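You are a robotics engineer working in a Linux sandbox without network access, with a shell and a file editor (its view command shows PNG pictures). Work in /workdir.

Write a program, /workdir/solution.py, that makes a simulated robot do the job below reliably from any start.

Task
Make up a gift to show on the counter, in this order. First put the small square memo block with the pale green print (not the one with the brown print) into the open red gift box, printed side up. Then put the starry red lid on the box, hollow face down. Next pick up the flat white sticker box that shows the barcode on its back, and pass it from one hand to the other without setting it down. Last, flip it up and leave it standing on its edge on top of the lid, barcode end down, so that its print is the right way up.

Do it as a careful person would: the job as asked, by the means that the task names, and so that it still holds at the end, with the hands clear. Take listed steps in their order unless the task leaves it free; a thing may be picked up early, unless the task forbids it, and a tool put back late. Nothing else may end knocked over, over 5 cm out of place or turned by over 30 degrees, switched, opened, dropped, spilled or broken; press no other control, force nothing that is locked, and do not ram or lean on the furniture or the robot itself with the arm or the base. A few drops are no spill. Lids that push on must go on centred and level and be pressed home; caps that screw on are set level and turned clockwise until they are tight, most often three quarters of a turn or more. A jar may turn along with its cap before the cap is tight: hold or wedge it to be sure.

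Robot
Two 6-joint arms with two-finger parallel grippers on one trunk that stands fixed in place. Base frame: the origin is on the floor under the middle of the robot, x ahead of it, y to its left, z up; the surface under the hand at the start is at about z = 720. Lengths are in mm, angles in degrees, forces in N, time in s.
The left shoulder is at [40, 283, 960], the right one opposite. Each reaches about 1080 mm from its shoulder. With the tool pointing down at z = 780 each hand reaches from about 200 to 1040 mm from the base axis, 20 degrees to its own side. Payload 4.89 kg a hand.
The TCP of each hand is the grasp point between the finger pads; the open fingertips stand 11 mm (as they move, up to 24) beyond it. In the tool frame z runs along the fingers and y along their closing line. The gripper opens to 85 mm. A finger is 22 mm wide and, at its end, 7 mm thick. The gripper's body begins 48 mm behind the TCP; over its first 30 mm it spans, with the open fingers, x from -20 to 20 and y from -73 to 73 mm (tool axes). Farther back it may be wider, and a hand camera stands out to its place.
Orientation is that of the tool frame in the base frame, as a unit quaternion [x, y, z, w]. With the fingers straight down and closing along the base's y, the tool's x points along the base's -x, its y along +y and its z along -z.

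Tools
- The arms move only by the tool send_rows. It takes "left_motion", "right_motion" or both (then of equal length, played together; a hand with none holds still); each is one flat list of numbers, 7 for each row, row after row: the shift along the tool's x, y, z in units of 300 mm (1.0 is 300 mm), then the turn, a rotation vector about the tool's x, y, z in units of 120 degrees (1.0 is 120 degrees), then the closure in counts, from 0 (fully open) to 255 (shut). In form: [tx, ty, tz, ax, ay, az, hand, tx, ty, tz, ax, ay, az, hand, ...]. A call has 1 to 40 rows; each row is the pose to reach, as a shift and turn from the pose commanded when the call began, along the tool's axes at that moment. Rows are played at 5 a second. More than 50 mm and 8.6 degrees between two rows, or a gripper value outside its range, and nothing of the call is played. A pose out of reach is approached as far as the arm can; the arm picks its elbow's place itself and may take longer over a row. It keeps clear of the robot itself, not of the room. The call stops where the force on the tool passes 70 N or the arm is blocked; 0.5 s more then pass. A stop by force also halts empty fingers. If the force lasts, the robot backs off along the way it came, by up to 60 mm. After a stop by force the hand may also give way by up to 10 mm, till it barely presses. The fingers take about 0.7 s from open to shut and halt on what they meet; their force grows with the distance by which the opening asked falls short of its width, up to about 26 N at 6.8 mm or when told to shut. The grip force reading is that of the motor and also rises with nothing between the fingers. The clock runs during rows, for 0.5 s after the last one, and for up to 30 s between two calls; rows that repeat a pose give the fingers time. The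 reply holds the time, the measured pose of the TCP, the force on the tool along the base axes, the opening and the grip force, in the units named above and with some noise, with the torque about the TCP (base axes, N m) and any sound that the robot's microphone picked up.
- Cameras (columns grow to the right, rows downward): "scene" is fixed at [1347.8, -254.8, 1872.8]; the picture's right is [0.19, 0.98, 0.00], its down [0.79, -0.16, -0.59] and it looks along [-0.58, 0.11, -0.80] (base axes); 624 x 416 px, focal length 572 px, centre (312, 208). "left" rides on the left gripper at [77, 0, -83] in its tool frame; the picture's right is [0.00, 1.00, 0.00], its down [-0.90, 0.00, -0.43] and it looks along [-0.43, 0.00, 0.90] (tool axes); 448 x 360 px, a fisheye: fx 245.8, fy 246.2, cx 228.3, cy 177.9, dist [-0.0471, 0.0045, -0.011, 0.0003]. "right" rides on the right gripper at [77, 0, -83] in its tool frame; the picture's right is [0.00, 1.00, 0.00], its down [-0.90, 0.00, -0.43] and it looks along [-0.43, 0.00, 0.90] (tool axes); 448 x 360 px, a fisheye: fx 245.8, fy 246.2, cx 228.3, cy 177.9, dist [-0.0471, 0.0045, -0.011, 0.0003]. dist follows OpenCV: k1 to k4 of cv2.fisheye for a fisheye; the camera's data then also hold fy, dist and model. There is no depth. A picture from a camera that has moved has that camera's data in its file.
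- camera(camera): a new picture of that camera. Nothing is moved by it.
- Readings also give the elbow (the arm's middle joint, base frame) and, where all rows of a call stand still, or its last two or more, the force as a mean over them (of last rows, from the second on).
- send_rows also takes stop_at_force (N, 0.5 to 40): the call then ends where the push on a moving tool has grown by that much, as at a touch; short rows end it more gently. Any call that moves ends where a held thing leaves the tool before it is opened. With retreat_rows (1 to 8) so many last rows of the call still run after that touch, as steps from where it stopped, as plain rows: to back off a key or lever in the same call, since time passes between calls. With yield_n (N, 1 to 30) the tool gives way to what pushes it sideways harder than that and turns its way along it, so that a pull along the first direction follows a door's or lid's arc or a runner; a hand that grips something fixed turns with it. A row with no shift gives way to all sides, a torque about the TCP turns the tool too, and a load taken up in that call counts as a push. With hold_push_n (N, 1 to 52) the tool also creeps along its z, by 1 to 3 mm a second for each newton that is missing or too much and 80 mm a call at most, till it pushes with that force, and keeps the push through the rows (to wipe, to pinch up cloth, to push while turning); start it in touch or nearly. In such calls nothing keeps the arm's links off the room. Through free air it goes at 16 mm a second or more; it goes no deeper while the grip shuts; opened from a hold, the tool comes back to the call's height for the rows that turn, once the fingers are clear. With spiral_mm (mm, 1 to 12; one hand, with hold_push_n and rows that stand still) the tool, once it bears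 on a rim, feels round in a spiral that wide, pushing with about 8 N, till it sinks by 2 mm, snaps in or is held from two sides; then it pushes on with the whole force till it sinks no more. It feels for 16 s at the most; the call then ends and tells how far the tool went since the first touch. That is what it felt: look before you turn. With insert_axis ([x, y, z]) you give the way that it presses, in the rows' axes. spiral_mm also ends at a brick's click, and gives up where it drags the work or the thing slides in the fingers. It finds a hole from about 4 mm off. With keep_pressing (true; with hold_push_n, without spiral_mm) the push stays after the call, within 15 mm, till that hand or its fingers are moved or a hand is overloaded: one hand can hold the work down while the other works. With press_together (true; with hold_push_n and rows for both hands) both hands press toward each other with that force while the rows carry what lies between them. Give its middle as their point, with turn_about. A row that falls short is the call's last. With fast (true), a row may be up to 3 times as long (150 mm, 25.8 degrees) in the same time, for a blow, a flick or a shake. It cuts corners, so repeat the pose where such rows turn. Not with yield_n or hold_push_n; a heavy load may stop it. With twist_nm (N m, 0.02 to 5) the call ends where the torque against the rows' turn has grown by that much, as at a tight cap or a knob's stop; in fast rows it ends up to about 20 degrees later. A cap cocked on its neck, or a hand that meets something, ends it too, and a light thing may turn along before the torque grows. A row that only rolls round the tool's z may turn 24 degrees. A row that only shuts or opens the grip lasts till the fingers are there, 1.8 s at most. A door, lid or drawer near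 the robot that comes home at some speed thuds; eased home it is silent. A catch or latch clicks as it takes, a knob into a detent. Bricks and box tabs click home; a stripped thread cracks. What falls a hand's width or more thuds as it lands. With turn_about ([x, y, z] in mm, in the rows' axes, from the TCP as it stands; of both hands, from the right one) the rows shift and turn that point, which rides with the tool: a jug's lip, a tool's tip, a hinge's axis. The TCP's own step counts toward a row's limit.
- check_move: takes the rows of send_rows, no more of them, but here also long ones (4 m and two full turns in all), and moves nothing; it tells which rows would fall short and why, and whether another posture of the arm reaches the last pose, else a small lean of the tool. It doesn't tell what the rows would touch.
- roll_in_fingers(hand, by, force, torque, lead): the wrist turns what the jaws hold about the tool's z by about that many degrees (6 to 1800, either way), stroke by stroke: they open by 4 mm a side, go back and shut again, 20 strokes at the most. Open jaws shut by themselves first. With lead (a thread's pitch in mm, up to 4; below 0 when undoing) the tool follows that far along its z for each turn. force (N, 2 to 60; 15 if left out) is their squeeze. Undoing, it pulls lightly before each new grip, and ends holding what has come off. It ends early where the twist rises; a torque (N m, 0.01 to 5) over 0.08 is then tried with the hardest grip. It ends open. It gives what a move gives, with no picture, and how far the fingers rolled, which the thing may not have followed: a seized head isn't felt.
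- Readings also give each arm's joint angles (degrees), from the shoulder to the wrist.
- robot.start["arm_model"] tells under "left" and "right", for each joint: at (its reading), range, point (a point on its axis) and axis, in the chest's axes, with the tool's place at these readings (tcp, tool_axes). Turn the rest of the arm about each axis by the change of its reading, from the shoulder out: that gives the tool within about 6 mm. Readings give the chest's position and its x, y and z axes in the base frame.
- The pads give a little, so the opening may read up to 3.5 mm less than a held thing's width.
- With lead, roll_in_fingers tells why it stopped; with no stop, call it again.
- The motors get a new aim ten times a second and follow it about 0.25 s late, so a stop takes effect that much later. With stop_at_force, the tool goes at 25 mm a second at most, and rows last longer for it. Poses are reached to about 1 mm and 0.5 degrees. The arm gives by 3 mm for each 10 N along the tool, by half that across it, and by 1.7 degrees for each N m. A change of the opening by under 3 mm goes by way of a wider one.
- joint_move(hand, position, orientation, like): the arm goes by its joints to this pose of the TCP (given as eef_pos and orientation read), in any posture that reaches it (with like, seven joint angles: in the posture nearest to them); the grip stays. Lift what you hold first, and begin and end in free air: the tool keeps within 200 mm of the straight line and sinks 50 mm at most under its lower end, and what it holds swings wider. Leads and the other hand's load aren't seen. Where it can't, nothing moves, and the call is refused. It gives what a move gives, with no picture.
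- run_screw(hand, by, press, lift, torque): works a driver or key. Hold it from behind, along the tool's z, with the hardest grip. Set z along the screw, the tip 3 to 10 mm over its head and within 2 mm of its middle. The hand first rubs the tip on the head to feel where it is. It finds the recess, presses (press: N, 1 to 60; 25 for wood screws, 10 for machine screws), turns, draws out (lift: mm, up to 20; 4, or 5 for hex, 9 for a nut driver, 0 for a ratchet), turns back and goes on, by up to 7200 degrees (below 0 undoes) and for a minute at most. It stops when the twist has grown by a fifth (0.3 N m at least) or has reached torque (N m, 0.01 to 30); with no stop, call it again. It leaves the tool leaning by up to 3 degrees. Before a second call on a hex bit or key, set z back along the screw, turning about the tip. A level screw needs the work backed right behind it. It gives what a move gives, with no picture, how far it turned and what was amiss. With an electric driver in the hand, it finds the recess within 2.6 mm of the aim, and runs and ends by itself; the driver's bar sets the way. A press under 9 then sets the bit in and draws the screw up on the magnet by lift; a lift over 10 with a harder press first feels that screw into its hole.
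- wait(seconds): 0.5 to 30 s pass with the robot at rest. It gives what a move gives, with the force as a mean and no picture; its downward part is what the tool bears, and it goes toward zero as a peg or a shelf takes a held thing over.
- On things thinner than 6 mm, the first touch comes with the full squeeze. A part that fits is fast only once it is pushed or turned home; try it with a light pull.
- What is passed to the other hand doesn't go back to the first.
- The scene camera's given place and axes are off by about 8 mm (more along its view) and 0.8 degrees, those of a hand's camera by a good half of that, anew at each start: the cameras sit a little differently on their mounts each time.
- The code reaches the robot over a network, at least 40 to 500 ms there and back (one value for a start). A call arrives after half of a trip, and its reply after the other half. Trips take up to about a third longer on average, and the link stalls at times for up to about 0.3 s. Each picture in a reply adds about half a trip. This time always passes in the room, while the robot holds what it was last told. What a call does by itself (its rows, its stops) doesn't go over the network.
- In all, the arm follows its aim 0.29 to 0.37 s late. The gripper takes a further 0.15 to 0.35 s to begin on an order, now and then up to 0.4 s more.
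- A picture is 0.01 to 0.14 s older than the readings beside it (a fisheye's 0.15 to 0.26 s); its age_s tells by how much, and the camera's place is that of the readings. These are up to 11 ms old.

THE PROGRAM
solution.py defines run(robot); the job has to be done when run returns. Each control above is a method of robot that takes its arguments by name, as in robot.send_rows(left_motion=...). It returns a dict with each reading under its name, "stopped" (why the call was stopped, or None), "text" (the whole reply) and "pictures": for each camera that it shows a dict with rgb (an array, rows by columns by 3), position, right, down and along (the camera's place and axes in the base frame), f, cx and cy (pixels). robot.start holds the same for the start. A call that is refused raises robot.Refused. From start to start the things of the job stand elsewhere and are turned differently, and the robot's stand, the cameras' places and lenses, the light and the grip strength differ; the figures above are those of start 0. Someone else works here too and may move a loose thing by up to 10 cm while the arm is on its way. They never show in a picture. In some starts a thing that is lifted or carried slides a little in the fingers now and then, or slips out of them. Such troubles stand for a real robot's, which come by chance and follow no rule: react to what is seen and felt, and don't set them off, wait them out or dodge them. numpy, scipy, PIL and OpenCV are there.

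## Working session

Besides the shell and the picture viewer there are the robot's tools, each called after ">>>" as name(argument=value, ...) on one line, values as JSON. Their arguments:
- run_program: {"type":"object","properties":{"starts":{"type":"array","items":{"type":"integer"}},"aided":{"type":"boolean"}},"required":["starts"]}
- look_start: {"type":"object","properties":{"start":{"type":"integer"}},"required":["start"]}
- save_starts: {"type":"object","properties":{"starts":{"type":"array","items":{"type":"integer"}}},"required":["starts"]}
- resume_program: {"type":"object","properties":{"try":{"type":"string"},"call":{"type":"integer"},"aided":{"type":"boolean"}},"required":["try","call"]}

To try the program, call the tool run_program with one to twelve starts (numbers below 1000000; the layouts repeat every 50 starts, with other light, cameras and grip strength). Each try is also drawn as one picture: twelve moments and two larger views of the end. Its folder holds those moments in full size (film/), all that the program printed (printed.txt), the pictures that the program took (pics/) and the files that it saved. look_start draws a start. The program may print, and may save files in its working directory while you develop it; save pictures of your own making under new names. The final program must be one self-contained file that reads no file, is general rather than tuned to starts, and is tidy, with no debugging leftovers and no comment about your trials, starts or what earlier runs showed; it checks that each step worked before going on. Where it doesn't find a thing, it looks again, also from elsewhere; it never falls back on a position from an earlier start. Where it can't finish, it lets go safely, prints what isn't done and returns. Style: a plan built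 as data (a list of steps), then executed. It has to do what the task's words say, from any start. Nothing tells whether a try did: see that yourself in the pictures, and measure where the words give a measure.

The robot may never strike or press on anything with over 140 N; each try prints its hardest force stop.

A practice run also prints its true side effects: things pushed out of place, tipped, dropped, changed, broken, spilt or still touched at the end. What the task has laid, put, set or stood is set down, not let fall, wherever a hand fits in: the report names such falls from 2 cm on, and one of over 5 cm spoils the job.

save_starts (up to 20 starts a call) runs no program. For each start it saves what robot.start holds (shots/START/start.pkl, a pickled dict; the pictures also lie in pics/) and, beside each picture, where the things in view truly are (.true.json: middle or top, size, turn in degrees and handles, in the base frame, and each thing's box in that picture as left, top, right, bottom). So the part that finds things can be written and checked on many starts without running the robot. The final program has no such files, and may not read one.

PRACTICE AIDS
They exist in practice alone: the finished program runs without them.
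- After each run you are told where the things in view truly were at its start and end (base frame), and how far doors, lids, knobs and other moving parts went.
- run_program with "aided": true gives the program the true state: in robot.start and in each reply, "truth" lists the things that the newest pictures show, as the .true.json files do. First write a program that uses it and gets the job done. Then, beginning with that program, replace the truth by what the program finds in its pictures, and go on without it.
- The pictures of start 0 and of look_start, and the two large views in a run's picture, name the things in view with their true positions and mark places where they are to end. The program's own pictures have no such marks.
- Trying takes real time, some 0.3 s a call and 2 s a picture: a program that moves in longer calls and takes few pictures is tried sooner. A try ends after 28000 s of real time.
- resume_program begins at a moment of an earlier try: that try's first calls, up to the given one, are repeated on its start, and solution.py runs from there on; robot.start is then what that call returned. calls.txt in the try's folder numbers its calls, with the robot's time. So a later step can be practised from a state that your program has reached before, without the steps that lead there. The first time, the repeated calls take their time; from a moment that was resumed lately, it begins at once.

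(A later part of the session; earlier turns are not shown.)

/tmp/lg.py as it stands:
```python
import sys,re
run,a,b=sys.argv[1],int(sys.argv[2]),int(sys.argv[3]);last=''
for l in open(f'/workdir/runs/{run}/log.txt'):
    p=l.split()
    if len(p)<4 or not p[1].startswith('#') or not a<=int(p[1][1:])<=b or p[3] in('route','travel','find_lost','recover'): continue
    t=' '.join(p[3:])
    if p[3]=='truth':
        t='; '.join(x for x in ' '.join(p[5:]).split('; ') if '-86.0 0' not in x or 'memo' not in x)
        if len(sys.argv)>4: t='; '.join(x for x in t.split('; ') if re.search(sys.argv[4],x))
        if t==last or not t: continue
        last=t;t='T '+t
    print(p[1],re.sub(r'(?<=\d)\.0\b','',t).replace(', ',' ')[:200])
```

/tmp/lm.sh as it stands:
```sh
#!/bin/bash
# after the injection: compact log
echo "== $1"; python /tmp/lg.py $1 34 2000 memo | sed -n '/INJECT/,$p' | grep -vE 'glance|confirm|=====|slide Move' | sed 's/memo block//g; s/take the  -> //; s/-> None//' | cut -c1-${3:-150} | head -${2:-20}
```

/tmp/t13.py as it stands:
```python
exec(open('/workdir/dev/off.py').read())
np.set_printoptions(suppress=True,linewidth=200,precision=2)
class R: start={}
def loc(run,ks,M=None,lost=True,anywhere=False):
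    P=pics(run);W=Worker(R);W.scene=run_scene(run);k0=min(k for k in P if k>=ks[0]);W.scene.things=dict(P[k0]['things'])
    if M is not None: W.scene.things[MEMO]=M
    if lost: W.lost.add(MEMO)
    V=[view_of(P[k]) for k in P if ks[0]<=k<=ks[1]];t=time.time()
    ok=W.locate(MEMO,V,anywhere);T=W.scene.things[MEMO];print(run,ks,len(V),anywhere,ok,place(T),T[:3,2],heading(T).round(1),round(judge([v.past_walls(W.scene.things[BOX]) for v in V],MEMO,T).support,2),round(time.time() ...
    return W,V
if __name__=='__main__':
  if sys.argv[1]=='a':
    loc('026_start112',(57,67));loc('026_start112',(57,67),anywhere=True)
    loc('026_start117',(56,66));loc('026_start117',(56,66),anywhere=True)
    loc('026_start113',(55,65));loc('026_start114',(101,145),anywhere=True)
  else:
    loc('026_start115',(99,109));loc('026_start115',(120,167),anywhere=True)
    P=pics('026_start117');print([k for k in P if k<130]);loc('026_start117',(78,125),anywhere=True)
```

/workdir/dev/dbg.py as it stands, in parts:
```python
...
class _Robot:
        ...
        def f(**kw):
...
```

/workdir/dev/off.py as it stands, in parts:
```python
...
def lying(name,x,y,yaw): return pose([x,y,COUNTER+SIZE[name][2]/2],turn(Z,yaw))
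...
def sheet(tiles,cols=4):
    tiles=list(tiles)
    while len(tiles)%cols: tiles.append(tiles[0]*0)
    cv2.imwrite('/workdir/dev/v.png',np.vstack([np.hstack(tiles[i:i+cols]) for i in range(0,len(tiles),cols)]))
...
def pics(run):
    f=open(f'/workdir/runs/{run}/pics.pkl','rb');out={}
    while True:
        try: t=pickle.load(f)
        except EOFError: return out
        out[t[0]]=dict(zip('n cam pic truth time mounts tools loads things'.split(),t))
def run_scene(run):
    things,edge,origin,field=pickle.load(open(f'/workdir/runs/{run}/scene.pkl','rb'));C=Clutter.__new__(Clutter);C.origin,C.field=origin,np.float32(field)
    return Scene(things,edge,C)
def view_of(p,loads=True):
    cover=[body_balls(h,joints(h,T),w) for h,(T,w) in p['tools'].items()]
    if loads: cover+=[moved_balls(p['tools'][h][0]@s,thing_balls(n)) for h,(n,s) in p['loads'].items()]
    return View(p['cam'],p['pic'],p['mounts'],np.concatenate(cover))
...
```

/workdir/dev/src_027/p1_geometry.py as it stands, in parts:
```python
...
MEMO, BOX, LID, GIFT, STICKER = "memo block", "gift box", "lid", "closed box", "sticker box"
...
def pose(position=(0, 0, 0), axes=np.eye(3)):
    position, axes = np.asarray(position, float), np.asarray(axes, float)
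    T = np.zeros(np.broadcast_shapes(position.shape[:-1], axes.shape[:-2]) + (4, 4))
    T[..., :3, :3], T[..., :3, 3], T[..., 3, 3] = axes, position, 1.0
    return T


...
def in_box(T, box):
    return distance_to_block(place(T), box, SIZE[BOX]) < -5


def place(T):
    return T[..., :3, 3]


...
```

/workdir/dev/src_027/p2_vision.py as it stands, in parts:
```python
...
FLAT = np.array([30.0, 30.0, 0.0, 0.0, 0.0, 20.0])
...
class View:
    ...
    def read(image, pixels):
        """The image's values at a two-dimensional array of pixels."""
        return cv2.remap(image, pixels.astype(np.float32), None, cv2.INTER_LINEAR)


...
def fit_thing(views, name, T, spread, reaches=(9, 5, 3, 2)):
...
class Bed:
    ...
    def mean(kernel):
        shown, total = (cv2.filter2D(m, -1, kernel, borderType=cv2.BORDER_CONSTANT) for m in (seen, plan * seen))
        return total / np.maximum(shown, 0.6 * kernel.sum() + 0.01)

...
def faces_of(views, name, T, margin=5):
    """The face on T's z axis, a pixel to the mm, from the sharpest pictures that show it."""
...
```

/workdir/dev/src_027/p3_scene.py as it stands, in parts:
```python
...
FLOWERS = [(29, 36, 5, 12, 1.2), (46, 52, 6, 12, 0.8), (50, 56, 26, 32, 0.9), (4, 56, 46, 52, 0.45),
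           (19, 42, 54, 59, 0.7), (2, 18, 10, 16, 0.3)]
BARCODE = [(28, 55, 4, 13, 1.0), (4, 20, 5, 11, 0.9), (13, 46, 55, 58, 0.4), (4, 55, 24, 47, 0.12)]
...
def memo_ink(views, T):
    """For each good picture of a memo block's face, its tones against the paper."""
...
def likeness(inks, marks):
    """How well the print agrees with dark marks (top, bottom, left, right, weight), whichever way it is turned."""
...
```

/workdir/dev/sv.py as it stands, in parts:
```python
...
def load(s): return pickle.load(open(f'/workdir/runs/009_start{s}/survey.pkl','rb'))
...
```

```bash
cd /workdir; /tmp/lm.sh 027_start113 40 200; /tmp/lm.sh 027_start121 40 200;  /tmp/lm.sh 027_start115 30 200; grep -E " T |truth" runs/026_start113/log.txt | tail -3 | cut -c1-250
```

```text
== 027_start113
#78 !! INJECT [memorim,0,42,0]
#89 T  [753 92 759] -4 90
#99 locate  [left,right,scene] -> False [[740.3 94 731] h85.8 z[0 0 1]]
#99 locate  [left,right,scene] -> False [[740.3 94 731] h85.8 z[0 0 1]]
#133 locate  [left,right,scene,left,right,left] -> True [[752.8 92.1 759] h85 z[1 -0.09 0]]
#133 easiest Move(5.78,shift,,{'left': ('[[0 7.6 8.5] h90 z[-0 -0.95 -0.31]]' 74)},[[618.4 -98.3 755] h-101.3 z[-0.98 0.2 0]])
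#138 locate  [left] -> True [[753.3 92.8 759] h85.5 z[1 -0.08 0]]
#140 feel_way {left:[[761.7 92.1 766.6] h175.5 z[-0.31 0.02 -0.95]]} 
#142 grasp left  [[753.3 92.8 759] h85.5 z[1 -0.08 0]] 
#146 touch_down left [[609.5 -97.6 763.4] h-11.4 z[0.3 -0.06 -0.95]] 20 
#148 easiest Move(0.77,put,,{'left': ('[[0 1.7 11.3] h-90 z[-0 -0.21 -0.98]]' 74)},[[795.4 89.8 735] h-94.3 z[0 0 1]])
#153 T  [616 -100 755] -11 90
#154 locate  [left] -> True [[615.2 -99.4 755] h-101.9 z[-0.98 0.21 0]]
#156 feel_way {left:[[604.2 -97 756.7] h168.1 z[0.96 -0.2 -0.21]]} 
#158 grasp left  [[615.2 -99.4 755] h-101.9 z[-0.98 0.21 0]] 
#163 T  [796 89 814] 176 2
#164 locate gift box [left] -> True [[789.5 91.1 750] h85.8 z[0 0 1]]
#167 touch_down left [[797.5 90.9 747] h176.2 z[-0.21 0.02 -0.98]] 20 
#173 T  [796 91 735] 176 0
#173 locate gift box [left] -> True [[789 91.1 750] h85.7 z[0 0 1]]
== 027_start121
#44 !! INJECT [memorim,0,-24,30]
#55 T  [804 173 735] -90 180
#65 locate gift box [left,right,scene] -> True [[803.4 157.9 750] h0 z[0 0 1]]
#65 locate  [left,right,scene] -> True [[804.4 174.3 735] h90 z[0 0 -1]]
#65 locate  [left,right,scene] -> True [[804.2 173.1 735] h90.1 z[0 0 -1]]
#65 easiest Move(8.29,shift,,{'right': ('[[-3.3 0 -12.4] h180 z[0.41 -0 0.91]]' 74)},[[626.1 -257.9 755] h44.8 z[0.71 0.7 0]])
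#71 locate  [right] -> True [[804.2 173.8 735] h89.9 z[0 0 -1]]
#73 feel_way {right:[[804.2 170.6 747.4] h-90.1 z[0 0.41 -0.91]]} 
#75 grasp right  [[804.2 173.8 735] h89.9 z[0 0 -1]] 
#81 touch_down right [[617.8 -266.8 758.2] h44.3 z[0.65 0.65 -0.4]] 20 
#83 easiest Move(1.61,put,,{'right': ('[[-4.7 0 12.7] h180 z[0.59 0 -0.81]]' 74)},[[803.4 150.9 735] h90 z[0 0 1]])
#87 T  [627 -258 755] -58 90
#88 locate  [right] -> True [[625.6 -259.2 755] h44.8 z[0.71 0.71 0]]
#90 feel_way {right:[[634.6 -250.2 759.7] h-135 z[-0.57 -0.57 -0.59]]} 
#92 grasp right  [[625.6 -259.2 755] h44.8 z[0.71 0.71 0]] 
#98 T  [804 150 823] -90 0
#99 locate gift box [right] -> True [[803.7 159.1 750] h0 z[0 0 1]]
#102 touch_down right [[803.8 147 747.6] h-89.9 z[0 0.59 -0.81]] 20 
#108 T  [803 151 735] -90 0
#108 locate gift box [right] -> True [[803.5 153.9 750] h-0.2 z[0 0 1]]
== 027_start115
#44 !! INJECT [memorim,0,72,0]
#55 T  [691 162 741] 153 162
#65 locate  [left,right,scene] -> False [[750.1 124.9 731] h-25.4 z[0 0 1]]
#65 locate  [left,right,scene] -> False [[750.1 124.9 731] h-25.4 z[0 0 1]]
#99 locate  [left,right,scene,left,right,left] -> True [[689.6 162.2 741.2] h62.8 z[-0.26 0.14 -0.96]]
#99 easiest Move(5.09,shift,,{'right': ('[[-5.9 -0 -12.1] h0 z[0.74 0 0.67]]' 74)},[[594.8 95.7 755] h-73.7 z[0.28 -0.96 0]])
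#104 locate  [right] -> True [[692.9 168.8 738.2] h65.3 z[-0.34 -0.09 -0.94]]
#104 easiest Move(5.10,shift,,{'right': ('[[-5.9 -0 -12.1] h0 z[0.74 0 0.67]]' 74)},[[594.8 95.7 755] h-73.7 z[0.28 -0.96 0]])
#109 locate  [right] -> True [[689.9 162.6 739.9] h62.9 z[-0.26 0.15 -0.95]]
#109 easiest Move(5.09,shift,,{'right': ('[[-5.9 -0 -12.1] h0 z[0.74 0 0.67]]' 74)},[[594.8 95.7 755] h-73.7 z[0.28 -0.96 0]])
#114 locate  [right] -> True [[692.6 169.1 738.6] h68.6 z[-0.4 -0.07 -0.91]]
#114 easiest Move(5.29,shift,,{'right': ('[[-0 -5.9 -12.1] h90 z[0 0.74 0.67]]' 74)},[[615.7 -25.7 755] h167.7 z[-0.21 -0.98 0]])
#120 locate  [right] -> True [[696.9 168.4 755.9] h61.1 z[-0.64 0.2 -0.74]]
#120 easiest Move(5.34,shift,,{'right': ('[[-6.9 0 -10.7] h180 z[0.87 -0 0.5]]' 74)},[[594.8 95.7 755] h-73.7 z[0.28 -0.96 0]])
#126 locate  [right] -> False [[696.9 168.4 755.9] h61.1 z[-0.64 0.2 -0.74]]
#126 locate  [right,scene] -> False [[696.9 168.4 755.9] h61.1 z[-0.64 0.2 -0.74]]
#126 locate  [right,scene] -> False [[696.9 168.4 755.9] h61.1 z[-0.64 0.2 -0.74]]
#144 locate  [left,right,scene] -> True [[691.9 162.6 749] h69.3 z[-0.41 -0.18 -0.89]]
#144 locate  [left,right,scene] -> True [[691.9 162.6 749] h69.3 z[-0.41 -0.18 -0.89]]
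#144 easiest Move(5.09,shift,,{'right': ('[[-5.9 -0 -12.1] h0 z[0.74 0 0.67]]' 74)},[[594.8 95.7 755] h-73.7 z[0.28 -0.96 0]])
#149 locate  [right] -> True [[689.8 162.9 739.8] h62.5 z[-0.28 0.18 -0.94]]
#149 easiest Move(5.22,shift,,{'left': ('[[-0 -5.9 -12.1] h90 z[0 0.74 0.67]]' 74)},[[571.6 11 755] h22.4 z[-0.38 0.92 0]])
#156 locate  [left] -> True [[692.8 160.4 740.2] h62.5 z[-0.5 0.23 -0.83]]
#156 easiest Move(5.23,shift,,{'left': ('[[-0 -5.9 -12.1] h90 z[0 0.74 0.67]]' 74)},[[571.6 11 755] h22.4 z[-0.38 0.92 0]])
#161 locate  [left] -> True [[689.3 162.7 742.6] h63 z[-0.27 0.13 -0.95]]
#161 easiest Move(5.09,shift,,{'right': ('[[-5.9 -0 -12.1] h0 z[0.74 0 0.67]]' 74)},[[594.8 95.7 755] h-73.7 z[0.28 -0.96 0]])
#168 locate  [right] -> True [[692.9 168.6 738.3] h65.9 z[-0.35 -0.09 -0.93]]
#168 easiest Move(5.10,shift,,{'right': ('[[-5.9 -0 -12.1] h0 z[0.74 0 0.67]]' 74)},[[594.8 95.7 755] h-73.7 z[0.28 -0.96 0]])
#173 locate  [right] -> True [[690.1 163.2 739.4] h62.8 z[-0.26 0.11 -0.96]]
#173 easiest Move(5.09,shift,,{'right': ('[[-5.9 -0 -12.1] h0 z[0.74 0 0.67]]' 74)},[[594.8 95.7 755] h-73.7 z[0.28 -0.96 0]])
 166.7 #80 r365    truth left memo block [793.0, 90.0, 813.0] 6.0 179; ift box lid [841.0, -170.0, 730.0] 106.0 0; ed gift box [793.0, 90.0, 750.0] -94.0 0; sticker box [641.0, 180.0, 729.0] -90.0 90
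 166.7 #81 r367    truth scene memo block [793.0, 90.0, 813.0] 6.0 179; ift box lid [841.0, -170.0, 730.0] 106.0 0; ed gift box [793.0, 90.0, 750.0] -94.0 0; sticker box [641.0, 180.0, 729.0] -90.0 90
 181.8 #90 r389    truth left memo block [793.0, 88.0, 735.0] 6.0 180; ift box lid [841.0, -170.0, 730.0] 106.0 0; ed gift box [793.0, 89.0, 750.0] -94.0 0; sticker box [641.0, 180.0, 729.0] -90.0 90
```

```bash
cd /workdir; cat dev/off.py; echo ------; cat /tmp/t16.py; echo -----; cat dev/mock.py; ls -d runs/*/pics.pkl | wc -l; du -sh runs
```

```text
import sys,time,pickle,glob,json,re
exec(''.join(open(f).read() for f in sorted(glob.glob('/workdir/src/p*.py'))))
def lying(name,x,y,yaw): return pose([x,y,COUNTER+SIZE[name][2]/2],turn(Z,yaw))
TN={MEMO:'memo block',BOX:'red gift box',LID:'gift box lid',STICKER:'winter sticker box'}
def truth_of(s):
    txt=open('/workdir/dev/tab.txt').read();blk=re.split(r'\n(?=\d+ cam)',txt)[s%50];out={}
    for n,t in TN.items():
        m=re.search(r'  '+t+r' \[(.*?)\] \[.*?\] (\S+)',blk);c=eval('['+m[1]+']');out[n]=lying(n,c[0],c[1],float(m[2])+(90 if n==STICKER else 0))
    return out
def views_of(path):
    D=pickle.load(open(path,'rb'));mounts={c:np.zeros(6) for c in CAMERAS};V=[]
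    for cam,lens,clear in D['raw']:
        v=View(cam,lens,mounts,np.zeros((0,4)));v.clear=np.float32(clear);V.append(v)
    return V
def err(n,T,t): return np.round([*(place(T)-place(t))[:2],wrapped(heading(T)-heading(t),{MEMO:90,STICKER:360}.get(n,180))],1).tolist()
def draw(S,extra=()):
    C=S.clutter;h=((C.field<0)*(np.arange(C.field.shape[2])+1)).max(-1)
    im=cv2.applyColorMap((np.sqrt(h/43)*255).astype(np.uint8),cv2.COLORMAP_JET);im[h==0]=255;im=cv2.resize(im,None,fx=2.5,fy=2.5,interpolation=0)
    def rect(T,size,col):
        p=carried(T,np.array([[1,1,0],[1,-1,0],[-1,-1,0],[-1,1,0]])*np.array(size)/2);cv2.polylines(im,[np.int32(((p[:,:2]-C.origin[:2])/7+.5)*2.5)[:,::-1].copy()],True,col,1)
    for n,T in S.things.items(): rect(T,SIZE[n],(0,0,0))
    o=np.round((place(S.things[STICKER])[:2]-[641,230])/50)*50
    for c,sz,y in (((910,-370),(200,140,0),-93),((965,375),(111,58,0),0),((730,665),(430,300,0),90),((855,370),(60,90,0),0)): rect(pose([*(o+c),0],turn(Z,y)),sz,(255,0,255))
    for T,sz,col in extra: rect(T,sz,col)
    return im
def sheet(tiles,cols=4):
    tiles=list(tiles)
    while len(tiles)%cols: tiles.append(tiles[0]*0)
    cv2.imwrite('/workdir/dev/v.png',np.vstack([np.hstack(tiles[i:i+cols]) for i in range(0,len(tiles),cols)]))
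def scene_of(s):
    things,edge,origin,field=pickle.load(open(f'/workdir/dev/scenes/{s}.pkl','rb'));C=Clutter.__new__(Clutter);C.origin,C.field=origin,np.float32(field)
    return Scene(things,edge,C)
def layout(s,base=None):
    tr=truth_of(s) if isinstance(s,int) else s
    if s==11: tr[MEMO]=lying(MEMO,814,-154,-38)
    b=base if base is not None else (s if isinstance(s,int) and s<12 else 1)
    S=scene_of(b);d=np.round((place(tr[STICKER])-place(S.things[STICKER]))/50)*50
    S.clutter.origin=S.clutter.origin+d;S.edge=shifted(S.edge,d*[1,0,0]);S.things=tr
    return S
def pics(run):
    f=open(f'/workdir/runs/{run}/pics.pkl','rb');out={}
    while True:
        try: t=pickle.load(f)
        except EOFError: return out
        out[t[0]]=dict(zip('n cam pic truth time mounts tools loads things'.split(),t))
def run_scene(run):
    things,edge,origin,field=pickle.load(open(f'/workdir/runs/{run}/scene.pkl','rb'));C=Clutter.__new__(Clutter);C.origin,C.field=origin,np.float32(field)
    return Scene(things,edge,C)
def view_of(p,loads=True):
    cover=[body_balls(h,joints(h,T),w) for h,(T,w) in p['tools'].items()]
    if loads: cover+=[moved_balls(p['tools'][h][0]@s,thing_balls(n)) for h,(n,s) in p['loads'].items()]
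    return View(p['cam'],p['pic'],p['mounts'],np.concatenate(cover))
def qs(run,n):
    l=[l for l in open(f'/workdir/runs/{run}/rows.txt') if l.startswith(f'#{n} ')][0]
    return {h:np.delete(np.array(eval(x)),2) for h,x in zip(HANDS,re.findall(r' q(\[.*?\])',l))}
def overlay(v,name,T,col=(0,255,0),im=None,scale=2):
    im=cv2.resize(np.uint8(v.rgb[...,::-1]*(0.6+0.4*v.clear[...,None])),None,fx=scale,fy=scale) if im is None else im
    c=np.array(list(product((-.5,.5),repeat=3)))*SIZE[name]
    for a in c:
        for b in c:
            if (a!=b).sum()==1: cv2.polylines(im,[np.int32((v.project(carried(T,np.linspace(a,b,12)))+.5)*scale)],False,col,1)
    return im
------
exec(open('/tmp/t13.py').read().split("if __name__")[0])
def plan(W):
    S=W.scene;places=places_in_box(S);f=S.snugness(MEMO,places);t=time.time()
    ms=sorted([m for h in HANDS for m in ways_to(S,memo_holds(h),places,f)],key=lambda m:m.strain)
    for m in ms[:2]: print('   ',round(m.strain,1),m.kind,{h:(place(g),(S.things[MEMO]@g)[:3,2]) for h,(g,o) in m.holds.way(m.index).items()},m.target[:3,2],round(time.time()-t),flush=True)
if sys.argv[1]=='a':
    plan(loc('026_start112',(57,67),anywhere=True)[0]);plan(loc('026_start114',(101,145),anywhere=True)[0])
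else:
    plan(loc('026_start117',(78,125),lying(MEMO,809,-17,0),anywhere=True)[0]);plan(loc('026_start115',(120,167),anywhere=True)[0])
-----
exec(open('/workdir/dev/off.py').read())
import os
np.set_printoptions(suppress=True,linewidth=200,precision=1)
VERB=os.environ.get('V')
def err(*a): pass
def rand_layout(seed):
    rng=np.random.default_rng(seed);o=np.r_[rng.choice([-50,0,50],2),0]
    tr={STICKER:shifted(lying(STICKER,641,230,0),o)}
    blocks=[(shifted(lying(LID,910,-370,-93),o),[200,140,70]),(shifted(lying(LID,965,375,0),o),[111,58,270]),(shifted(lying(LID,855,370,0),o),[60,90,30]),(shifted(lying(LID,1078,-230,0),o),[70,70,22])]
    for n,lo,hi in ((BOX,(660,-140),(880,130)),(LID,(630,-450),(860,-100)),(MEMO,(740,-220),(980,150))):
        while True:
            T=shifted(lying(n,*rng.uniform(lo,hi),rng.uniform(0,360)),o)
            p=moved_balls(T,thing_balls(n) if n!=BOX else thing_balls(LID))[:,:3]*[1,1,0]+[0,0,730]
            if all(distance_to_block(p,B,s).min()>32 for B,s in blocks+[(t,SIZE[k]) for k,t in tr.items()]) and p[:,0].min()>575+o[0]: break
        tr[n]=T
    return tr
class Rob:
    class Refused(Exception): pass
    start={}
def gaps(a,b): return (np.linalg.norm(a[...,:,None,:3]-b[...,None,:,:3],axis=-1)-a[...,:,None,3]-b[...,None,:,3])
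def simulate(s):
    S=layout(s) if s<30 else layout(rand_layout(s),s%12)
    for r in sorted(glob.glob(f'/workdir/runs/*_start{s}/scene.pkl'))[-1:] if s<30 else (): S=run_scene(r.split('/')[-2])
    o=np.round((place(S.things[STICKER])-[641,230,729])/50)*50
    true=[(pose(np.add(c,o),turn(Z,y)),sz) for c,sz,y in (((910,-370,755),(200,140,70),-93),((965,375,855),(111,58,270),0),((730,665,750),(358,228,60),90),((730,665,810),(386,256,60),90),((730,665,870),(410,280,60),90),((730,665,930),(430,300,62),90),((855,370,736),(60,90,32),0),((1078,-230,731),(70,70,22),0))]
    if os.environ.get('MOVE'):
        rng=np.random.default_rng(s)
        while True:
            T=shifted(S.things[STICKER],turn(Z,rng.uniform(0,360))@X*rng.uniform(40,100))@pose(axes=turn(Z,rng.uniform(-1,1)*float(os.environ['MOVE'])))
            if S.snugness(STICKER,shifted(T,10*Z))<.1 and place(T)[0]>place(S.edge)[0]+70: S.things[STICKER]=T;break
    st=dict(T={h:PARKED[h] for h in HANDS},w={h:85. for h in HANDS},rows=0,acts=[]);M={}
    def LOG(*a):
        if a[0]=='route' and (a[2]>1 or a[4]>3): st['acts'].append(f'[route{a[1][0]}{a[2]:.1f}/{a[4]:.0f}]')
    Arms.tool=lambda a,h:st['T'][h];Arms.opening=lambda a,h:st['w'][h];Arms.can_follow=lambda *a:True
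    def note(k,v,lim,*more):
        v=float(np.min(v));M[k]=min(M.get(k,1e9),v)
        if VERB and v<lim: print('    ',k,round(v),*more)
    def play(a,paths,**k):
        n=len(next(iter(paths.values())));st['rows']+=n+3
        B={};L={}
        for h in HANDS:
            P=paths.get(h,np.repeat(st['T'][h][None],n,0))
            prev=np.concatenate([st['T'][h][None],P[:-1]])
            if h in paths:
                w=a.asked[h];st['w'][h]=70 if w==58 else 18 if w==14.4 else w
                d=np.array([apart(x,y) for x,y in zip(prev,P)]).max(0)
                if d[0]>50 or d[1]>8.6: st['acts'].append(f'BIGROW{d}')
            F=np.concatenate([between(x,y,np.array([1/3,2/3,1])) for x,y in zip(prev,P)])
            q=joints(h,F);B[h]=body_balls(h,q,np.full(len(F),st['w'][h]));B[h][:,37:,3]-=7
            L[h]=np.concatenate([B[h],W.load_balls(h,F)],axis=1) if h in W.loads else B[h]
            st['T'][h]=P[-1]
            if h not in paths: continue
            at=(h,place(P[0]),place(P[-1]))
            note('jnt',joint_room(q),5,*at)
            D=np.array([distance_to_block(L[h][...,:3],*b)-L[h][...,3] for b in true]);k=np.unravel_index(D.argmin(),D.shape);note('clut',D,15,*at,[int(i) for i in k],L[h][k[1:]],'field',S.clutter.distance(L[h][k[1:]][None,:3])-L[h][k[1:]][3])
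            note('cnt',distance_to_block(B[h][:,32:,:3],nudged(S.edge,[500,0,-500,0,0,0]),[1000,3000,1000])-B[h][:,32:,3],20,*at)
            note('own',gaps(B[h][:,GRIPPER],B[h][:,LONG_LINKS]),35,*at)
            note('thg',[1e3]+[(distance_to_thing(B[h][:,37:,:3],n,T)-B[h][:,37:,3]).min() for n,T in S.things.items()],25,*at)
        G=gaps(B['left'],B['right']);G2=G.copy();G2[:,:37,:37]=1e3;k=np.unravel_index(G2.argmin(),G2.shape);note('link',G2.min(),40,list(paths),[int(i) for i in k],len(G),B['left'][k[0],k[1]],B['right'][k[0],k[2]],place(st['T']['left']),place(st['T']['right']));note('hand',G[:,:37,:37].min(),4,list(paths))
        return False
    Arms.play=play;Arms.look=lambda a,c,cover=():[None]*len(c)
    Arms.wrench=lambda a,about:np.array([0,0,10.*(place(held_lid(W))[2]<about[2]-1),0,0,0])
    def td(w,h,goal,early): w.arms.move({h:goal},4)
    Worker.touch_down=td;Worker.squeezing=lambda w:True
    g=globals();g['LOG']=LOG;g['fit_thing']=lambda v,n,T,*a,**k:Fit(T,1,50,100);g['judge']=lambda v,n,T:Fit(T,1,50,100)
    g['search']=lambda v,n,*a,**k:S.things[n];g['as_printed']=lambda v,n,T:T;Worker.follow_sticker=lambda w,h:None
    def ez(moves,what):
        m=_ez(moves,what);st['acts'].append(f"{m.holds.name[:3]}-{m.kind}{''.join(h[0] for h in m.holds.grips) if len(m.holds.grips)==1 else ''}{'N' if any(o[m.index]==0 for o in m.holds.openings.values()) else ''}:{m.strain:.1f}")
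        if VERB: print(what,round(m.strain,2),m.kind,{h:(place(g),g[:3,2].round(2),g[:3,0].round(2)) for h,(g,o) in m.holds.way(m.index).items()},place(m.target),heading(m.target))
        return m
    g['easiest']=ez
    W=Worker(Rob);W.scene=S;t=time.time();ok=True
    for step in PLAN[1:]:
        if os.environ.get('FROM') and 'sticker' not in step.title and 'hands' not in step.title:
            if BOX in S.things: b=S.things.pop(BOX);S.things={GIFT:lying(GIFT,*place(b)[:2],heading(b)),STICKER:S.things[STICKER]}
            continue
        if not carry_out(step,W,(Trouble,)): ok=False;break
        for v in S.shunned.values(): v.clear()
    print(s,'OK' if ok else 'FAIL',f"e{place(S.edge)[0]:.0f} t{st['rows']/5:.0f} cpu{time.time()-t:.0f}",' '.join(f'{k}{v:.0f}' for k,v in M.items()),'|',' '.join(st['acts']),flush=True)
_ez=easiest
if __name__=='__main__':
    for a in sys.argv[1:]:
        for s in (range(*map(int,a.split(':'))) if ':' in a else [int(a)]): simulate(s)
101
6.9G	runs
```

```bash
cd /workdir; export OMP_NUM_THREADS=1 OPENBLAS_NUM_THREADS=1; cat > /tmp/c1.py <<'E'
exec(open('/workdir/dev/off.py').read())
import os
def metrics(inks):
    if not inks: return None
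    front, back = likeness(inks, FLOWERS), likeness(inks, BARCODE)
    pixels = [ink.reshape(-1, 3) for ink in inks]
    r, g, _ = np.mean([tones[np.argsort(tones[:, :2].sum(axis=1))[:40]] for tones in pixels], axis=(0, 1))
    return front,back,r,g,(r-g)/(1.01-g)
out=[]
for d in sorted(glob.glob('/workdir/runs/*/pics.pkl')):
    run=d.split('/')[-2]
    if not os.path.exists(f'/workdir/runs/{run}/scene.pkl'): continue
    try:
        P=pics(run);S=run_scene(run)
        later=[p for p in P.values() if p['things']]
        if not later: continue
        M=later[0]['mounts']
        sv=[p for p in P.values() if not p['things'] and p['cam']!='scene'][:12]
        V=[view_of({**p,'mounts':M}) for p in sv]
        T=S.things[MEMO]
        o=np.round((place(S.things[STICKER])-[641,230,729])/50)*50
        br=[t for p in sv for t in (p['truth'] or []) if 'memo' in t['name'] and t.get('yaw')==-86.0]
        fb=fit_thing(V,MEMO,lying(MEMO,1078+o[0],-230+o[1],-86),FLAT)
        box=[]
        for p in later:
            if p['cam']!='scene' and MEMO in p['things'] and BOX in p['things'] and not p['loads'] and in_box(p['things'][MEMO],p['things'][BOX]) and p['things'][MEMO][2,2]>.9:
                tr=[t for t in (p['truth'] or []) if t['name']=='memo block' and t['centre'][2]==735]
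                if tr and tr[0].get('tilt')==0:
                    v=view_of(p);f=fit_thing([v],MEMO,lying(MEMO,*tr[0]['centre'][:2],tr[0]['yaw'])+pose([0,0,4])-np.eye(4),FLAT)
                    box.append((faces_of([v],MEMO,f.pose),memo_ink([v],f.pose),f.support))
        out.append(dict(run=run,green=memo_ink(V,T),gf=faces_of(V,MEMO,T),brown=memo_ink(V,fb.pose) if fb.sure else [],box=box))
    except Exception as e: print(run,'ERR',repr(e))
pickle.dump(out,open('/tmp/c1.pkl','wb'))
print(len(out))
E
time python /tmp/c1.py
```

```text
101
real	1m8.665s
user	1m3.290s
sys	0m3.822s
```

```bash
cd /workdir; export OMP_NUM_THREADS=1 OPENBLAS_NUM_THREADS=1; cat > /tmp/c2.py <<'E'
exec(open('/tmp/c1.py').read().split('out=[]')[0])
O=pickle.load(open('/tmp/c1.pkl','rb'))
np.set_printoptions(precision=2,suppress=True,linewidth=200)
def ok(m):
    f,b,r,g,q=m
    return not b>max(f,.62) and g<.96 and q<.07 and f>max(b+.05,.4)
for key in ('green','brown','box'):
    L=[(o['run'],metrics(i)) for o in O for i in ([o[key]] if key!='box' else [b[1] for b in o['box']]) if i]
    A=np.array([m for _,m in L]);print(key,len(L),'accepted',sum(ok(m) for _,m in L))
    print(np.percentile(A,[0,5,25,50,75,95,100],axis=0).T)
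    for r,m in L:
        if ok(m)!=(key!='brown'): print('   ',r,np.array(m))
E
python /tmp/c2.py
```

```text
green 101 accepted 97
[[ 0.52  0.61  0.76  0.83  0.87  0.91  0.94]
 [ 0.29  0.31  0.34  0.37  0.44  0.52  0.56]
 [ 0.57  0.64  0.69  0.73  0.79  0.9   0.92]
 [ 0.62  0.68  0.74  0.78  0.83  0.93  0.95]
 [-0.54 -0.44 -0.26 -0.2  -0.14 -0.07 -0.01]]
    016_start14 [ 0.52  0.48  0.91  0.94 -0.43]
    026_start113 [ 0.59  0.54  0.75  0.83 -0.44]
    026_start118 [ 0.54  0.54  0.75  0.76 -0.08]
    027_start113 [ 0.57  0.55  0.75  0.82 -0.4 ]
brown 101 accepted 0
[[0.16 0.17 0.18 0.19 0.21 0.24 0.28]
 [0.35 0.41 0.43 0.46 0.47 0.48 0.5 ]
 [0.52 0.61 0.73 0.77 0.83 0.9  0.99]
 [0.37 0.45 0.58 0.65 0.71 0.82 0.97]
 [0.2  0.22 0.29 0.34 0.39 0.46 0.51]]
box 116 accepted 113
[[ 0.35  0.51  0.68  0.77  0.82  0.9   0.93]
 [ 0.11  0.23  0.3   0.36  0.41  0.52  0.59]
 [ 0.48  0.53  0.58  0.63  0.68  0.82  0.94]
 [ 0.54  0.58  0.63  0.68  0.74  0.87  0.95]
 [-1.38 -0.45 -0.21 -0.15 -0.11 -0.06  0.24]]
    021_start11 [0.35 0.11 0.94 0.91 0.24]
    026_start111 [ 0.43  0.42  0.54  0.58 -0.1 ]
    026_start111 [ 0.36  0.33  0.49  0.55 -0.12]
```

```bash
cd /workdir; export OMP_NUM_THREADS=1 OPENBLAS_NUM_THREADS=1; cat > /tmp/c3.py <<'E'
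exec(open('/tmp/c1.py').read().split('out=[]')[0])
O=pickle.load(open('/tmp/c1.pkl','rb'))
rows=[]
def tile(fs):
    fs=list(fs)[:3];fs+=[np.zeros((60,60,3))]*(3-len(fs))
    return np.hstack([cv2.resize(np.uint8(np.clip(f,0,255))[...,::-1],None,fx=2.5,fy=2.5) for f in fs])
T=[]
for o in sorted(O,key=lambda o:metrics(o['green'])[0])[:8]+sorted(O,key=lambda o:metrics(o['green'])[0])[-1:]:
    t=tile(o['gf']).copy();cv2.putText(t,o['run']+' %.2f'%metrics(o['green'])[0],(2,12),0,.4,(0,0,255));T.append(t)
B=sorted([(metrics(b[1])[0],o['run'],b[0][0],b[2]) for o in O for b in o['box'] if b[1]],key=lambda t:t[0])[:9]
for i in range(0,9,3):
    t=tile([b[2] for b in B[i:i+3]]).copy()
    for k,b in enumerate(B[i:i+3]): cv2.putText(t,b[1][:3]+b[1][9:]+' %.2f s%.2f'%(b[0],b[3]),(2+150*k,12),0,.4,(0,0,255))
    T.append(t)
sheet(T,3)
E
python /tmp/c3.py
```

```text
(no output)
```

View /workdir/dev/v.png

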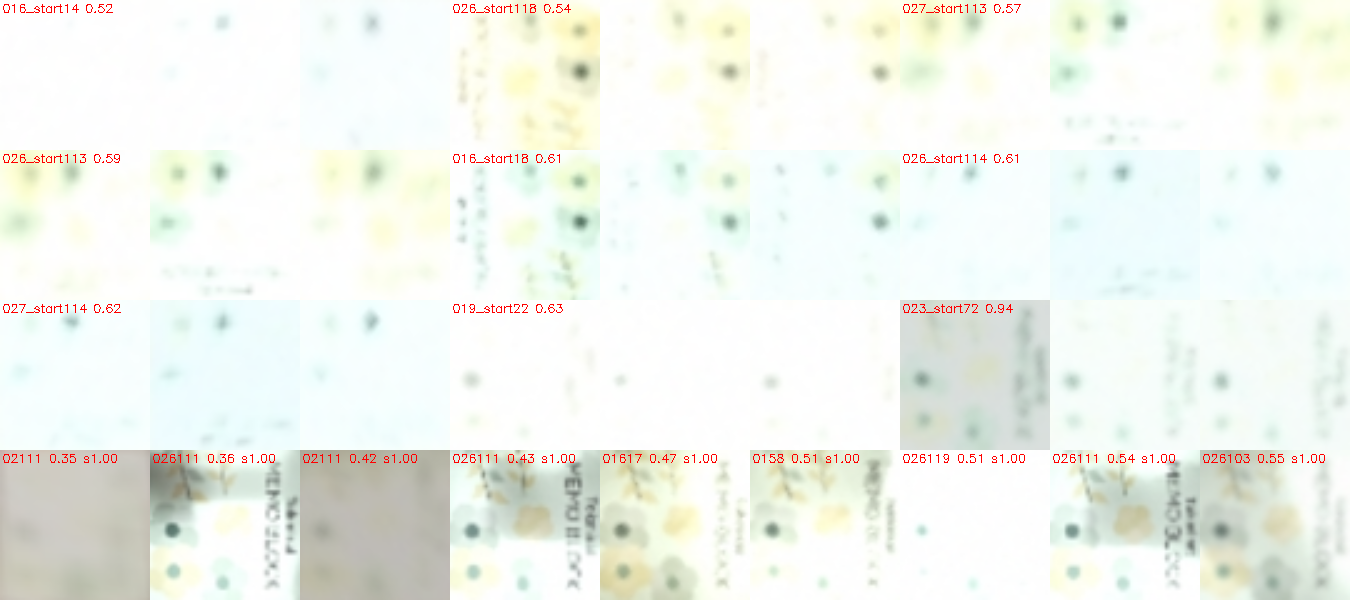

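```bash
cd /workdir; export OMP_NUM_THREADS=1 OPENBLAS_NUM_THREADS=1; grep -l memofaces2 /tmp/*.py; python - <<'E'
import pickle,collections
D=pickle.load(open('/tmp/memofaces2.pkl','rb'));print(type(D),len(D))
x=D[0] if isinstance(D,list) else list(D.items())[0]
print([type(a) if not isinstance(a,(str,int,float,tuple)) else a for a in x])
E
for f in $(grep -l memofaces2 /tmp/*.py); do echo "--- $f"; cat $f; done
```

```text
/tmp/t14.py
/tmp/t15.py
<class 'list'> 2477
['021_start11', 4, 'left', 'green', False, np.float64(0.2891395156020149), <class 'numpy.ndarray'>]
--- /tmp/t14.py
exec(open('/workdir/dev/off.py').read())
import os
out=[]
for d in sorted(glob.glob('runs/02[1-6]_start*')):
    run=d.split('/')[1]
    if not os.path.exists(d+'/scene.pkl'): continue
    P=pics(run);S=run_scene(run);last=P[max(P)]['mounts']
    for k,p in P.items():
        if not p['truth'] or p['loads']: continue
        p['mounts']=last;v=None
        for t in p['truth']:
            if t['name']!='memo block' or 'centre' not in t or t.get('tilt') not in (0,90,180): continue
            brown=abs(t['yaw']+86)<.6 and t['centre'][0]>1020 and t['centre'][1]<-170
            if t['tilt']==90:
                Ts=[pose(t['centre'],turn(Z,t['yaw']+a)@turn(X,90)) for a in (0,90)]
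            else: Ts=[pose(t['centre'],turn(Z,t['yaw']))]
            v=v or view_of(p);inb=t['centre'][2] in (735,759)
            w=v.past_walls(p['things'][BOX]) if inb and p['things'] and BOX in p['things'] else v
            f=max((fit_thing([w],MEMO,T,freedom(T)*.1,(3,2)) for T in Ts),key=lambda f:f.support)
            if f.support<.6: continue
            for T in (f.pose,f.pose@pose(axes=OVERTURNED)):
                for face in faces_of([w],MEMO,T):
                    eye=carried(inverse(T),place(w.frame())[None])[0]
                    out.append([run,k,p['cam'],'brown' if brown else {0:'green',180:'back',90:'edge'}[t['tilt']],inb,np.sqrt(w.lens['f']**2*eye[2]/np.linalg.norm(eye)**3),face])
pickle.dump(out,open('/tmp/memofaces2.pkl','wb'))
import collections;print(collections.Counter((d[3],d[4]) for d in out))
--- /tmp/t15.py
exec(open('/workdir/dev/off.py').read())
np.set_printoptions(suppress=True,linewidth=200,precision=2)
import collections
D=pickle.load(open('/tmp/memofaces2.pkl','rb'))
faces_of=lambda v,n,T:[f.copy() for f in v]
for lab in ('green','back','brown','edge'):
  for lo,hi in ((0,.4),(.4,.7),(.7,9)):
    L=[d for d in D if d[3]==lab and lo<d[5]<=hi]
    if not L: continue
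    I=[memo_ink([d[6]],0) for d in L];c=np.array([[likeness(i,FLOWERS),likeness(i,BARCODE)] for i in I if i]+[[0,0]]*(not any(I)))
    print(lab,lo,dict(collections.Counter(memo_facing([d[6]],'F','B') for d in L)),'front',np.percentile(c[:,0],[0,1,5,50,99]),'back',np.percentile(c[:,1],[1,5,50,99,100]))
bad=[d for d in D if (memo_facing([d[6]],'F','B')!={'green':'F','back':'B','brown':None}.get(d[3]) and d[3]!='edge' and (d[5]>.5 or memo_facing([d[6]],'F','B')))];print(len(bad))
sheet([cv2.putText(cv2.resize(np.uint8(d[6][...,::-1]),None,fx=1.8,fy=1.8),f'{d[3]}{d[5]:.1f}{str(memo_facing([d[6]],"F","B"))[0]}',(2,12),0,.4,(0,0,255)) for d in bad[:64]],16)
```

```bash
cd /workdir; export OMP_NUM_THREADS=1 OPENBLAS_NUM_THREADS=1; sed -e "s#runs/02\[1-6\]_start\*#runs/0[12]*_start*#" -e "s#if not os.path.exists(d+'/scene.pkl')#if not os.path.exists(d+'/scene.pkl') or not os.path.exists(d+'/pics.pkl')#" -e 's/memofaces2/memofaces3/' /tmp/t14.py > /tmp/t14b.py; time python /tmp/t14b.py
cat > /tmp/c4.py <<'E'
exec(open('/workdir/dev/off.py').read())
np.set_printoptions(suppress=True,linewidth=200,precision=2)
D=pickle.load(open('/tmp/memofaces3.pkl','rb'))
faces_of=lambda v,n,T:[f.copy() for f in v]
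# mean aligned ink of fronts and backs, dim and over-exposed
tiles=[]
for lab,marks in (('green',FLOWERS),('back',BARCODE)):
  model=np.zeros((60,60),np.float32)
  for t,b,l,r,w in marks: model[t:b,l:r]=w
  tiles.append(cv2.cvtColor(cv2.resize(np.uint8(255-200*model/model.max()),None,fx=4,fy=4,interpolation=0),cv2.COLOR_GRAY2BGR))
  for lo,hi in ((0,200),(200,245),(245,254),(254,300)):
    L=[d for d in D if d[3]==lab and d[5]>.5 and lo<np.median(d[6][...,1])<=hi];acc=[]
    for d in L:
        i=memo_ink([d[6]],0)
        if not i: continue
        ink=1-i[0];k=np.argmax([cv2.matchTemplate(cv2.GaussianBlur(np.rot90(ink[...,1],k).copy(),(0,0),2),cv2.GaussianBlur(model,(0,0),2),cv2.TM_CCOEFF_NORMED).item() for k in range(4)])
        acc.append(np.rot90(ink,k)/ink.max())
    m=np.mean(acc,0) if acc else np.ones((60,60,3));print(lab,lo,len(acc))
    tiles.append(cv2.resize(np.uint8(255-255*m/m.max())[...,::-1],None,fx=4,fy=4,interpolation=0))
sheet(tiles,5)
E
python /tmp/c4.py
```

```text
Counter({('green', False): 1967, ('green', True): 630, ('brown', False): 588, ('back', True): 230, ('edge', True): 41, ('edge', False): 37, ('back', False): 17})
green 0 149
green 200 626
green 245 220
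green 254 242
back 0 37
back 200 62
back 245 22
back 254 15
real	3m40.857s
user	3m28.010s
sys	0m4.597s
```

View /workdir/dev/v.png

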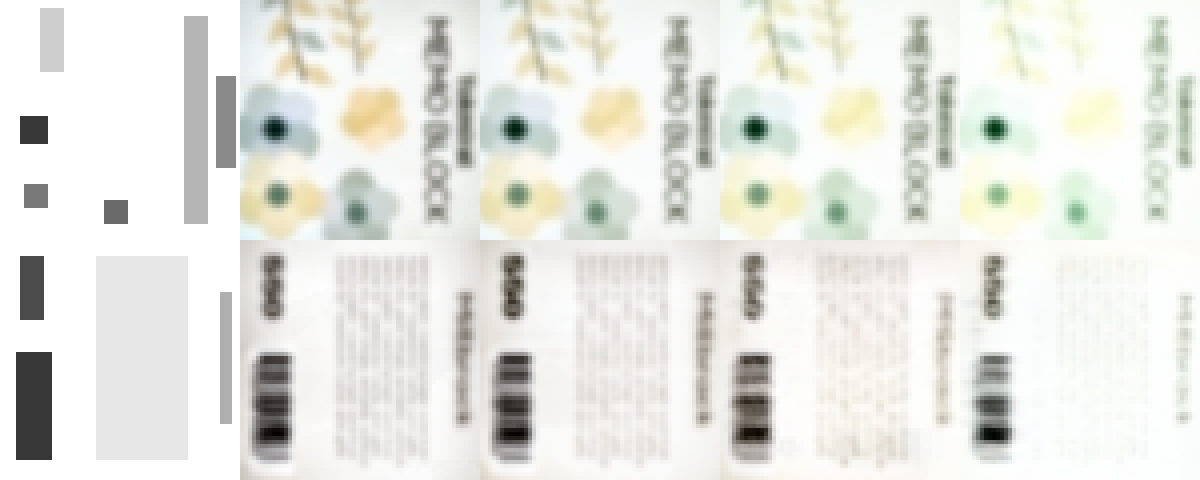

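```bash
cd /workdir; export OMP_NUM_THREADS=1 OPENBLAS_NUM_THREADS=1; cat > /tmp/c5.py <<'E'
exec(open('/workdir/dev/off.py').read())
np.set_printoptions(suppress=True,linewidth=200,precision=2)
D=pickle.load(open('/tmp/memofaces3.pkl','rb'));O=pickle.load(open('/tmp/c1.pkl','rb'))
faces_of=lambda v,n,T:[f.copy() for f in v]
S={}
for lab in ('green','back','brown','edge'):
    S[lab]=[i for d in D if d[3]==lab and d[5]>.45 for i in [memo_ink([d[6]],0)] if i]
S['survey']=[o['green'] for o in O]
def lk(inks,marks,s1,s2,slack):
    model=np.zeros((60,60),np.float32)
    for t,b,l,r,w in marks: model[t:b,l:r]=w
    f=lambda im:cv2.GaussianBlur(im,(0,0),s1)-(cv2.GaussianBlur(im,(0,0),s2) if s2 else 0)
    m,ink=f(model),f(1-np.mean(inks,0)[...,1])
    if slack: m=m[slack:-slack,slack:-slack]
    return max(cv2.matchTemplate(np.rot90(ink,k).copy(),m,cv2.TM_CCOEFF_NORMED).max() for k in range(4))
F2=[(29, 36, 5, 12, 1.2), (46, 52, 6, 12, 0.6), (50, 56, 26, 32, 0.65), (4, 56, 46, 52, 0.2),(19, 42, 54, 59, 0.35), (2, 18, 10, 16, 0.15)]
for name,F in (('old',FLOWERS),('new',F2)):
  for s1,s2,sl in ((2,0,0),(2,6,0),(2,6,1),(1.5,4,1),(2,4,2)):
    R={k:np.array([[lk(i,F,s1,s2,sl),lk(i,BARCODE,s1,s2,sl)] for i in v]) for k,v in S.items()}
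    print(name,s1,s2,sl)
    for k in ('green','survey'): r=R[k];print('  ',k,'front',np.percentile(r[:,0],[0,.5,2,50]),'back',np.percentile(r[:,1],[99,100]),'diff',np.percentile(r[:,0]-r[:,1],[0,.5,2]))
    r=R['back'];print('   back front',np.percentile(r[:,0],[50,98,100]),'back',np.percentile(r[:,1],[0,2,10,50]),'diff',np.percentile(r[:,0]-r[:,1],[90,98,100]),' brown',R['brown'].max(0),'edge',R['edge'].max(0))
E
python /tmp/c5.py
```

```text
old 2 0 0
   green front [0.2  0.36 0.47 0.82] back [0.6  0.68] diff [-0.21 -0.09  0.02]
   survey front [0.52 0.53 0.57 0.83] back [0.55 0.56] diff [0.01 0.01 0.04]
   back front [0.36 0.46 0.48] back [0.16 0.4  0.75 0.89] diff [-0.36 -0.04  0.2 ]  brown [0.4  0.53] edge [0.87 0.86]
old 2 6 0
   green front [0.12 0.33 0.59 0.82] back [0.49 0.55] diff [-0.1   0.08  0.23]
   survey front [0.66 0.66 0.68 0.82] back [0.49 0.49] diff [0.23 0.23 0.26]
   back front [0.4  0.47 0.49] back [0.02 0.37 0.79 0.91] diff [-0.42 -0.22 -0.01]  brown [0.48 0.52] edge [0.82 0.92]
old 2 6 1
   green front [0.18 0.36 0.61 0.84] back [0.51 0.57] diff [-0.15  0.05  0.21]
   survey front [0.68 0.69 0.71 0.87] back [0.52 0.52] diff [0.24 0.25 0.27]
   back front [0.43 0.5  0.53] back [0.07 0.36 0.81 0.92] diff [-0.39 -0.19 -0.01]  brown [0.52 0.53] edge [0.83 0.92]
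old 1.5 4 1
   green front [0.17 0.35 0.57 0.79] back [0.39 0.46] diff [-0.04  0.09  0.28]
   survey front [0.65 0.66 0.69 0.83] back [0.44 0.44] diff [0.26 0.28 0.3 ]
   back front [0.4  0.48 0.5 ] back [0.1  0.36 0.72 0.87] diff [-0.36 -0.14 -0.04]  brown [0.47 0.46] edge [0.78 0.88]
old 2 4 2
   green front [0.2  0.35 0.61 0.82] back [0.48 0.56] diff [-0.21  0.04  0.24]
   survey front [0.67 0.68 0.69 0.85] back [0.47 0.48] diff [0.25 0.27 0.29]
   back front [0.42 0.5  0.52] back [0.15 0.35 0.77 0.9 ] diff [-0.37 -0.14 -0.04]  brown [0.51 0.52] edge [0.82 0.9 ]
new 2 0 0
   green front [0.1  0.34 0.44 0.81] back [0.6  0.68] diff [-0.24 -0.12  0.03]
   survey front [0.61 0.65 0.69 0.84] back [0.55 0.56] diff [0.09 0.12 0.17]
   back front [0.43 0.53 0.55] back [0.16 0.4  0.75 0.89] diff [-0.31 -0.16  0.04]  brown [0.36 0.53] edge [0.81 0.86]
new 2 6 0
   green front [0.12 0.23 0.54 0.78] back [0.49 0.55] diff [-0.24 -0.01  0.19]
   survey front [0.6  0.65 0.7  0.82] back [0.49 0.49] diff [0.33 0.35 0.36]
   back front [0.47 0.55 0.58] back [0.02 0.37 0.79 0.91] diff [-0.36 -0.16  0.03]  brown [0.42 0.52] edge [0.76 0.92]
new 2 6 1
   green front [0.18 0.24 0.56 0.8 ] back [0.51 0.57] diff [-0.31 -0.02  0.16]
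   survey front [0.63 0.69 0.76 0.87] back [0.52 0.52] diff [0.36 0.37 0.37]
   back front [0.48 0.58 0.62] back [0.07 0.36 0.81 0.92] diff [-0.35 -0.14  0.03]  brown [0.46 0.53] edge [0.77 0.92]
new 1.5 4 1
   green front [0.15 0.21 0.54 0.76] back [0.39 0.46] diff [-0.18  0.07  0.28]
   survey front [0.61 0.67 0.72 0.84] back [0.44 0.44] diff [0.4  0.4  0.41]
   back front [0.45 0.55 0.57] back [0.1  0.36 0.72 0.87] diff [-0.29 -0.12 -0.  ]  brown [0.4  0.46] edge [0.72 0.88]
new 2 4 2
   green front [0.18 0.26 0.55 0.79] back [0.48 0.56] diff [-0.31 -0.04  0.16]
   survey front [0.62 0.68 0.74 0.86] back [0.47 0.48] diff [0.32 0.33 0.38]
   back front [0.46 0.57 0.6 ] back [0.15 0.35 0.77 0.9 ] diff [-0.32 -0.11  0.01]  brown [0.45 0.52] edge [0.75 0.9 ]
```

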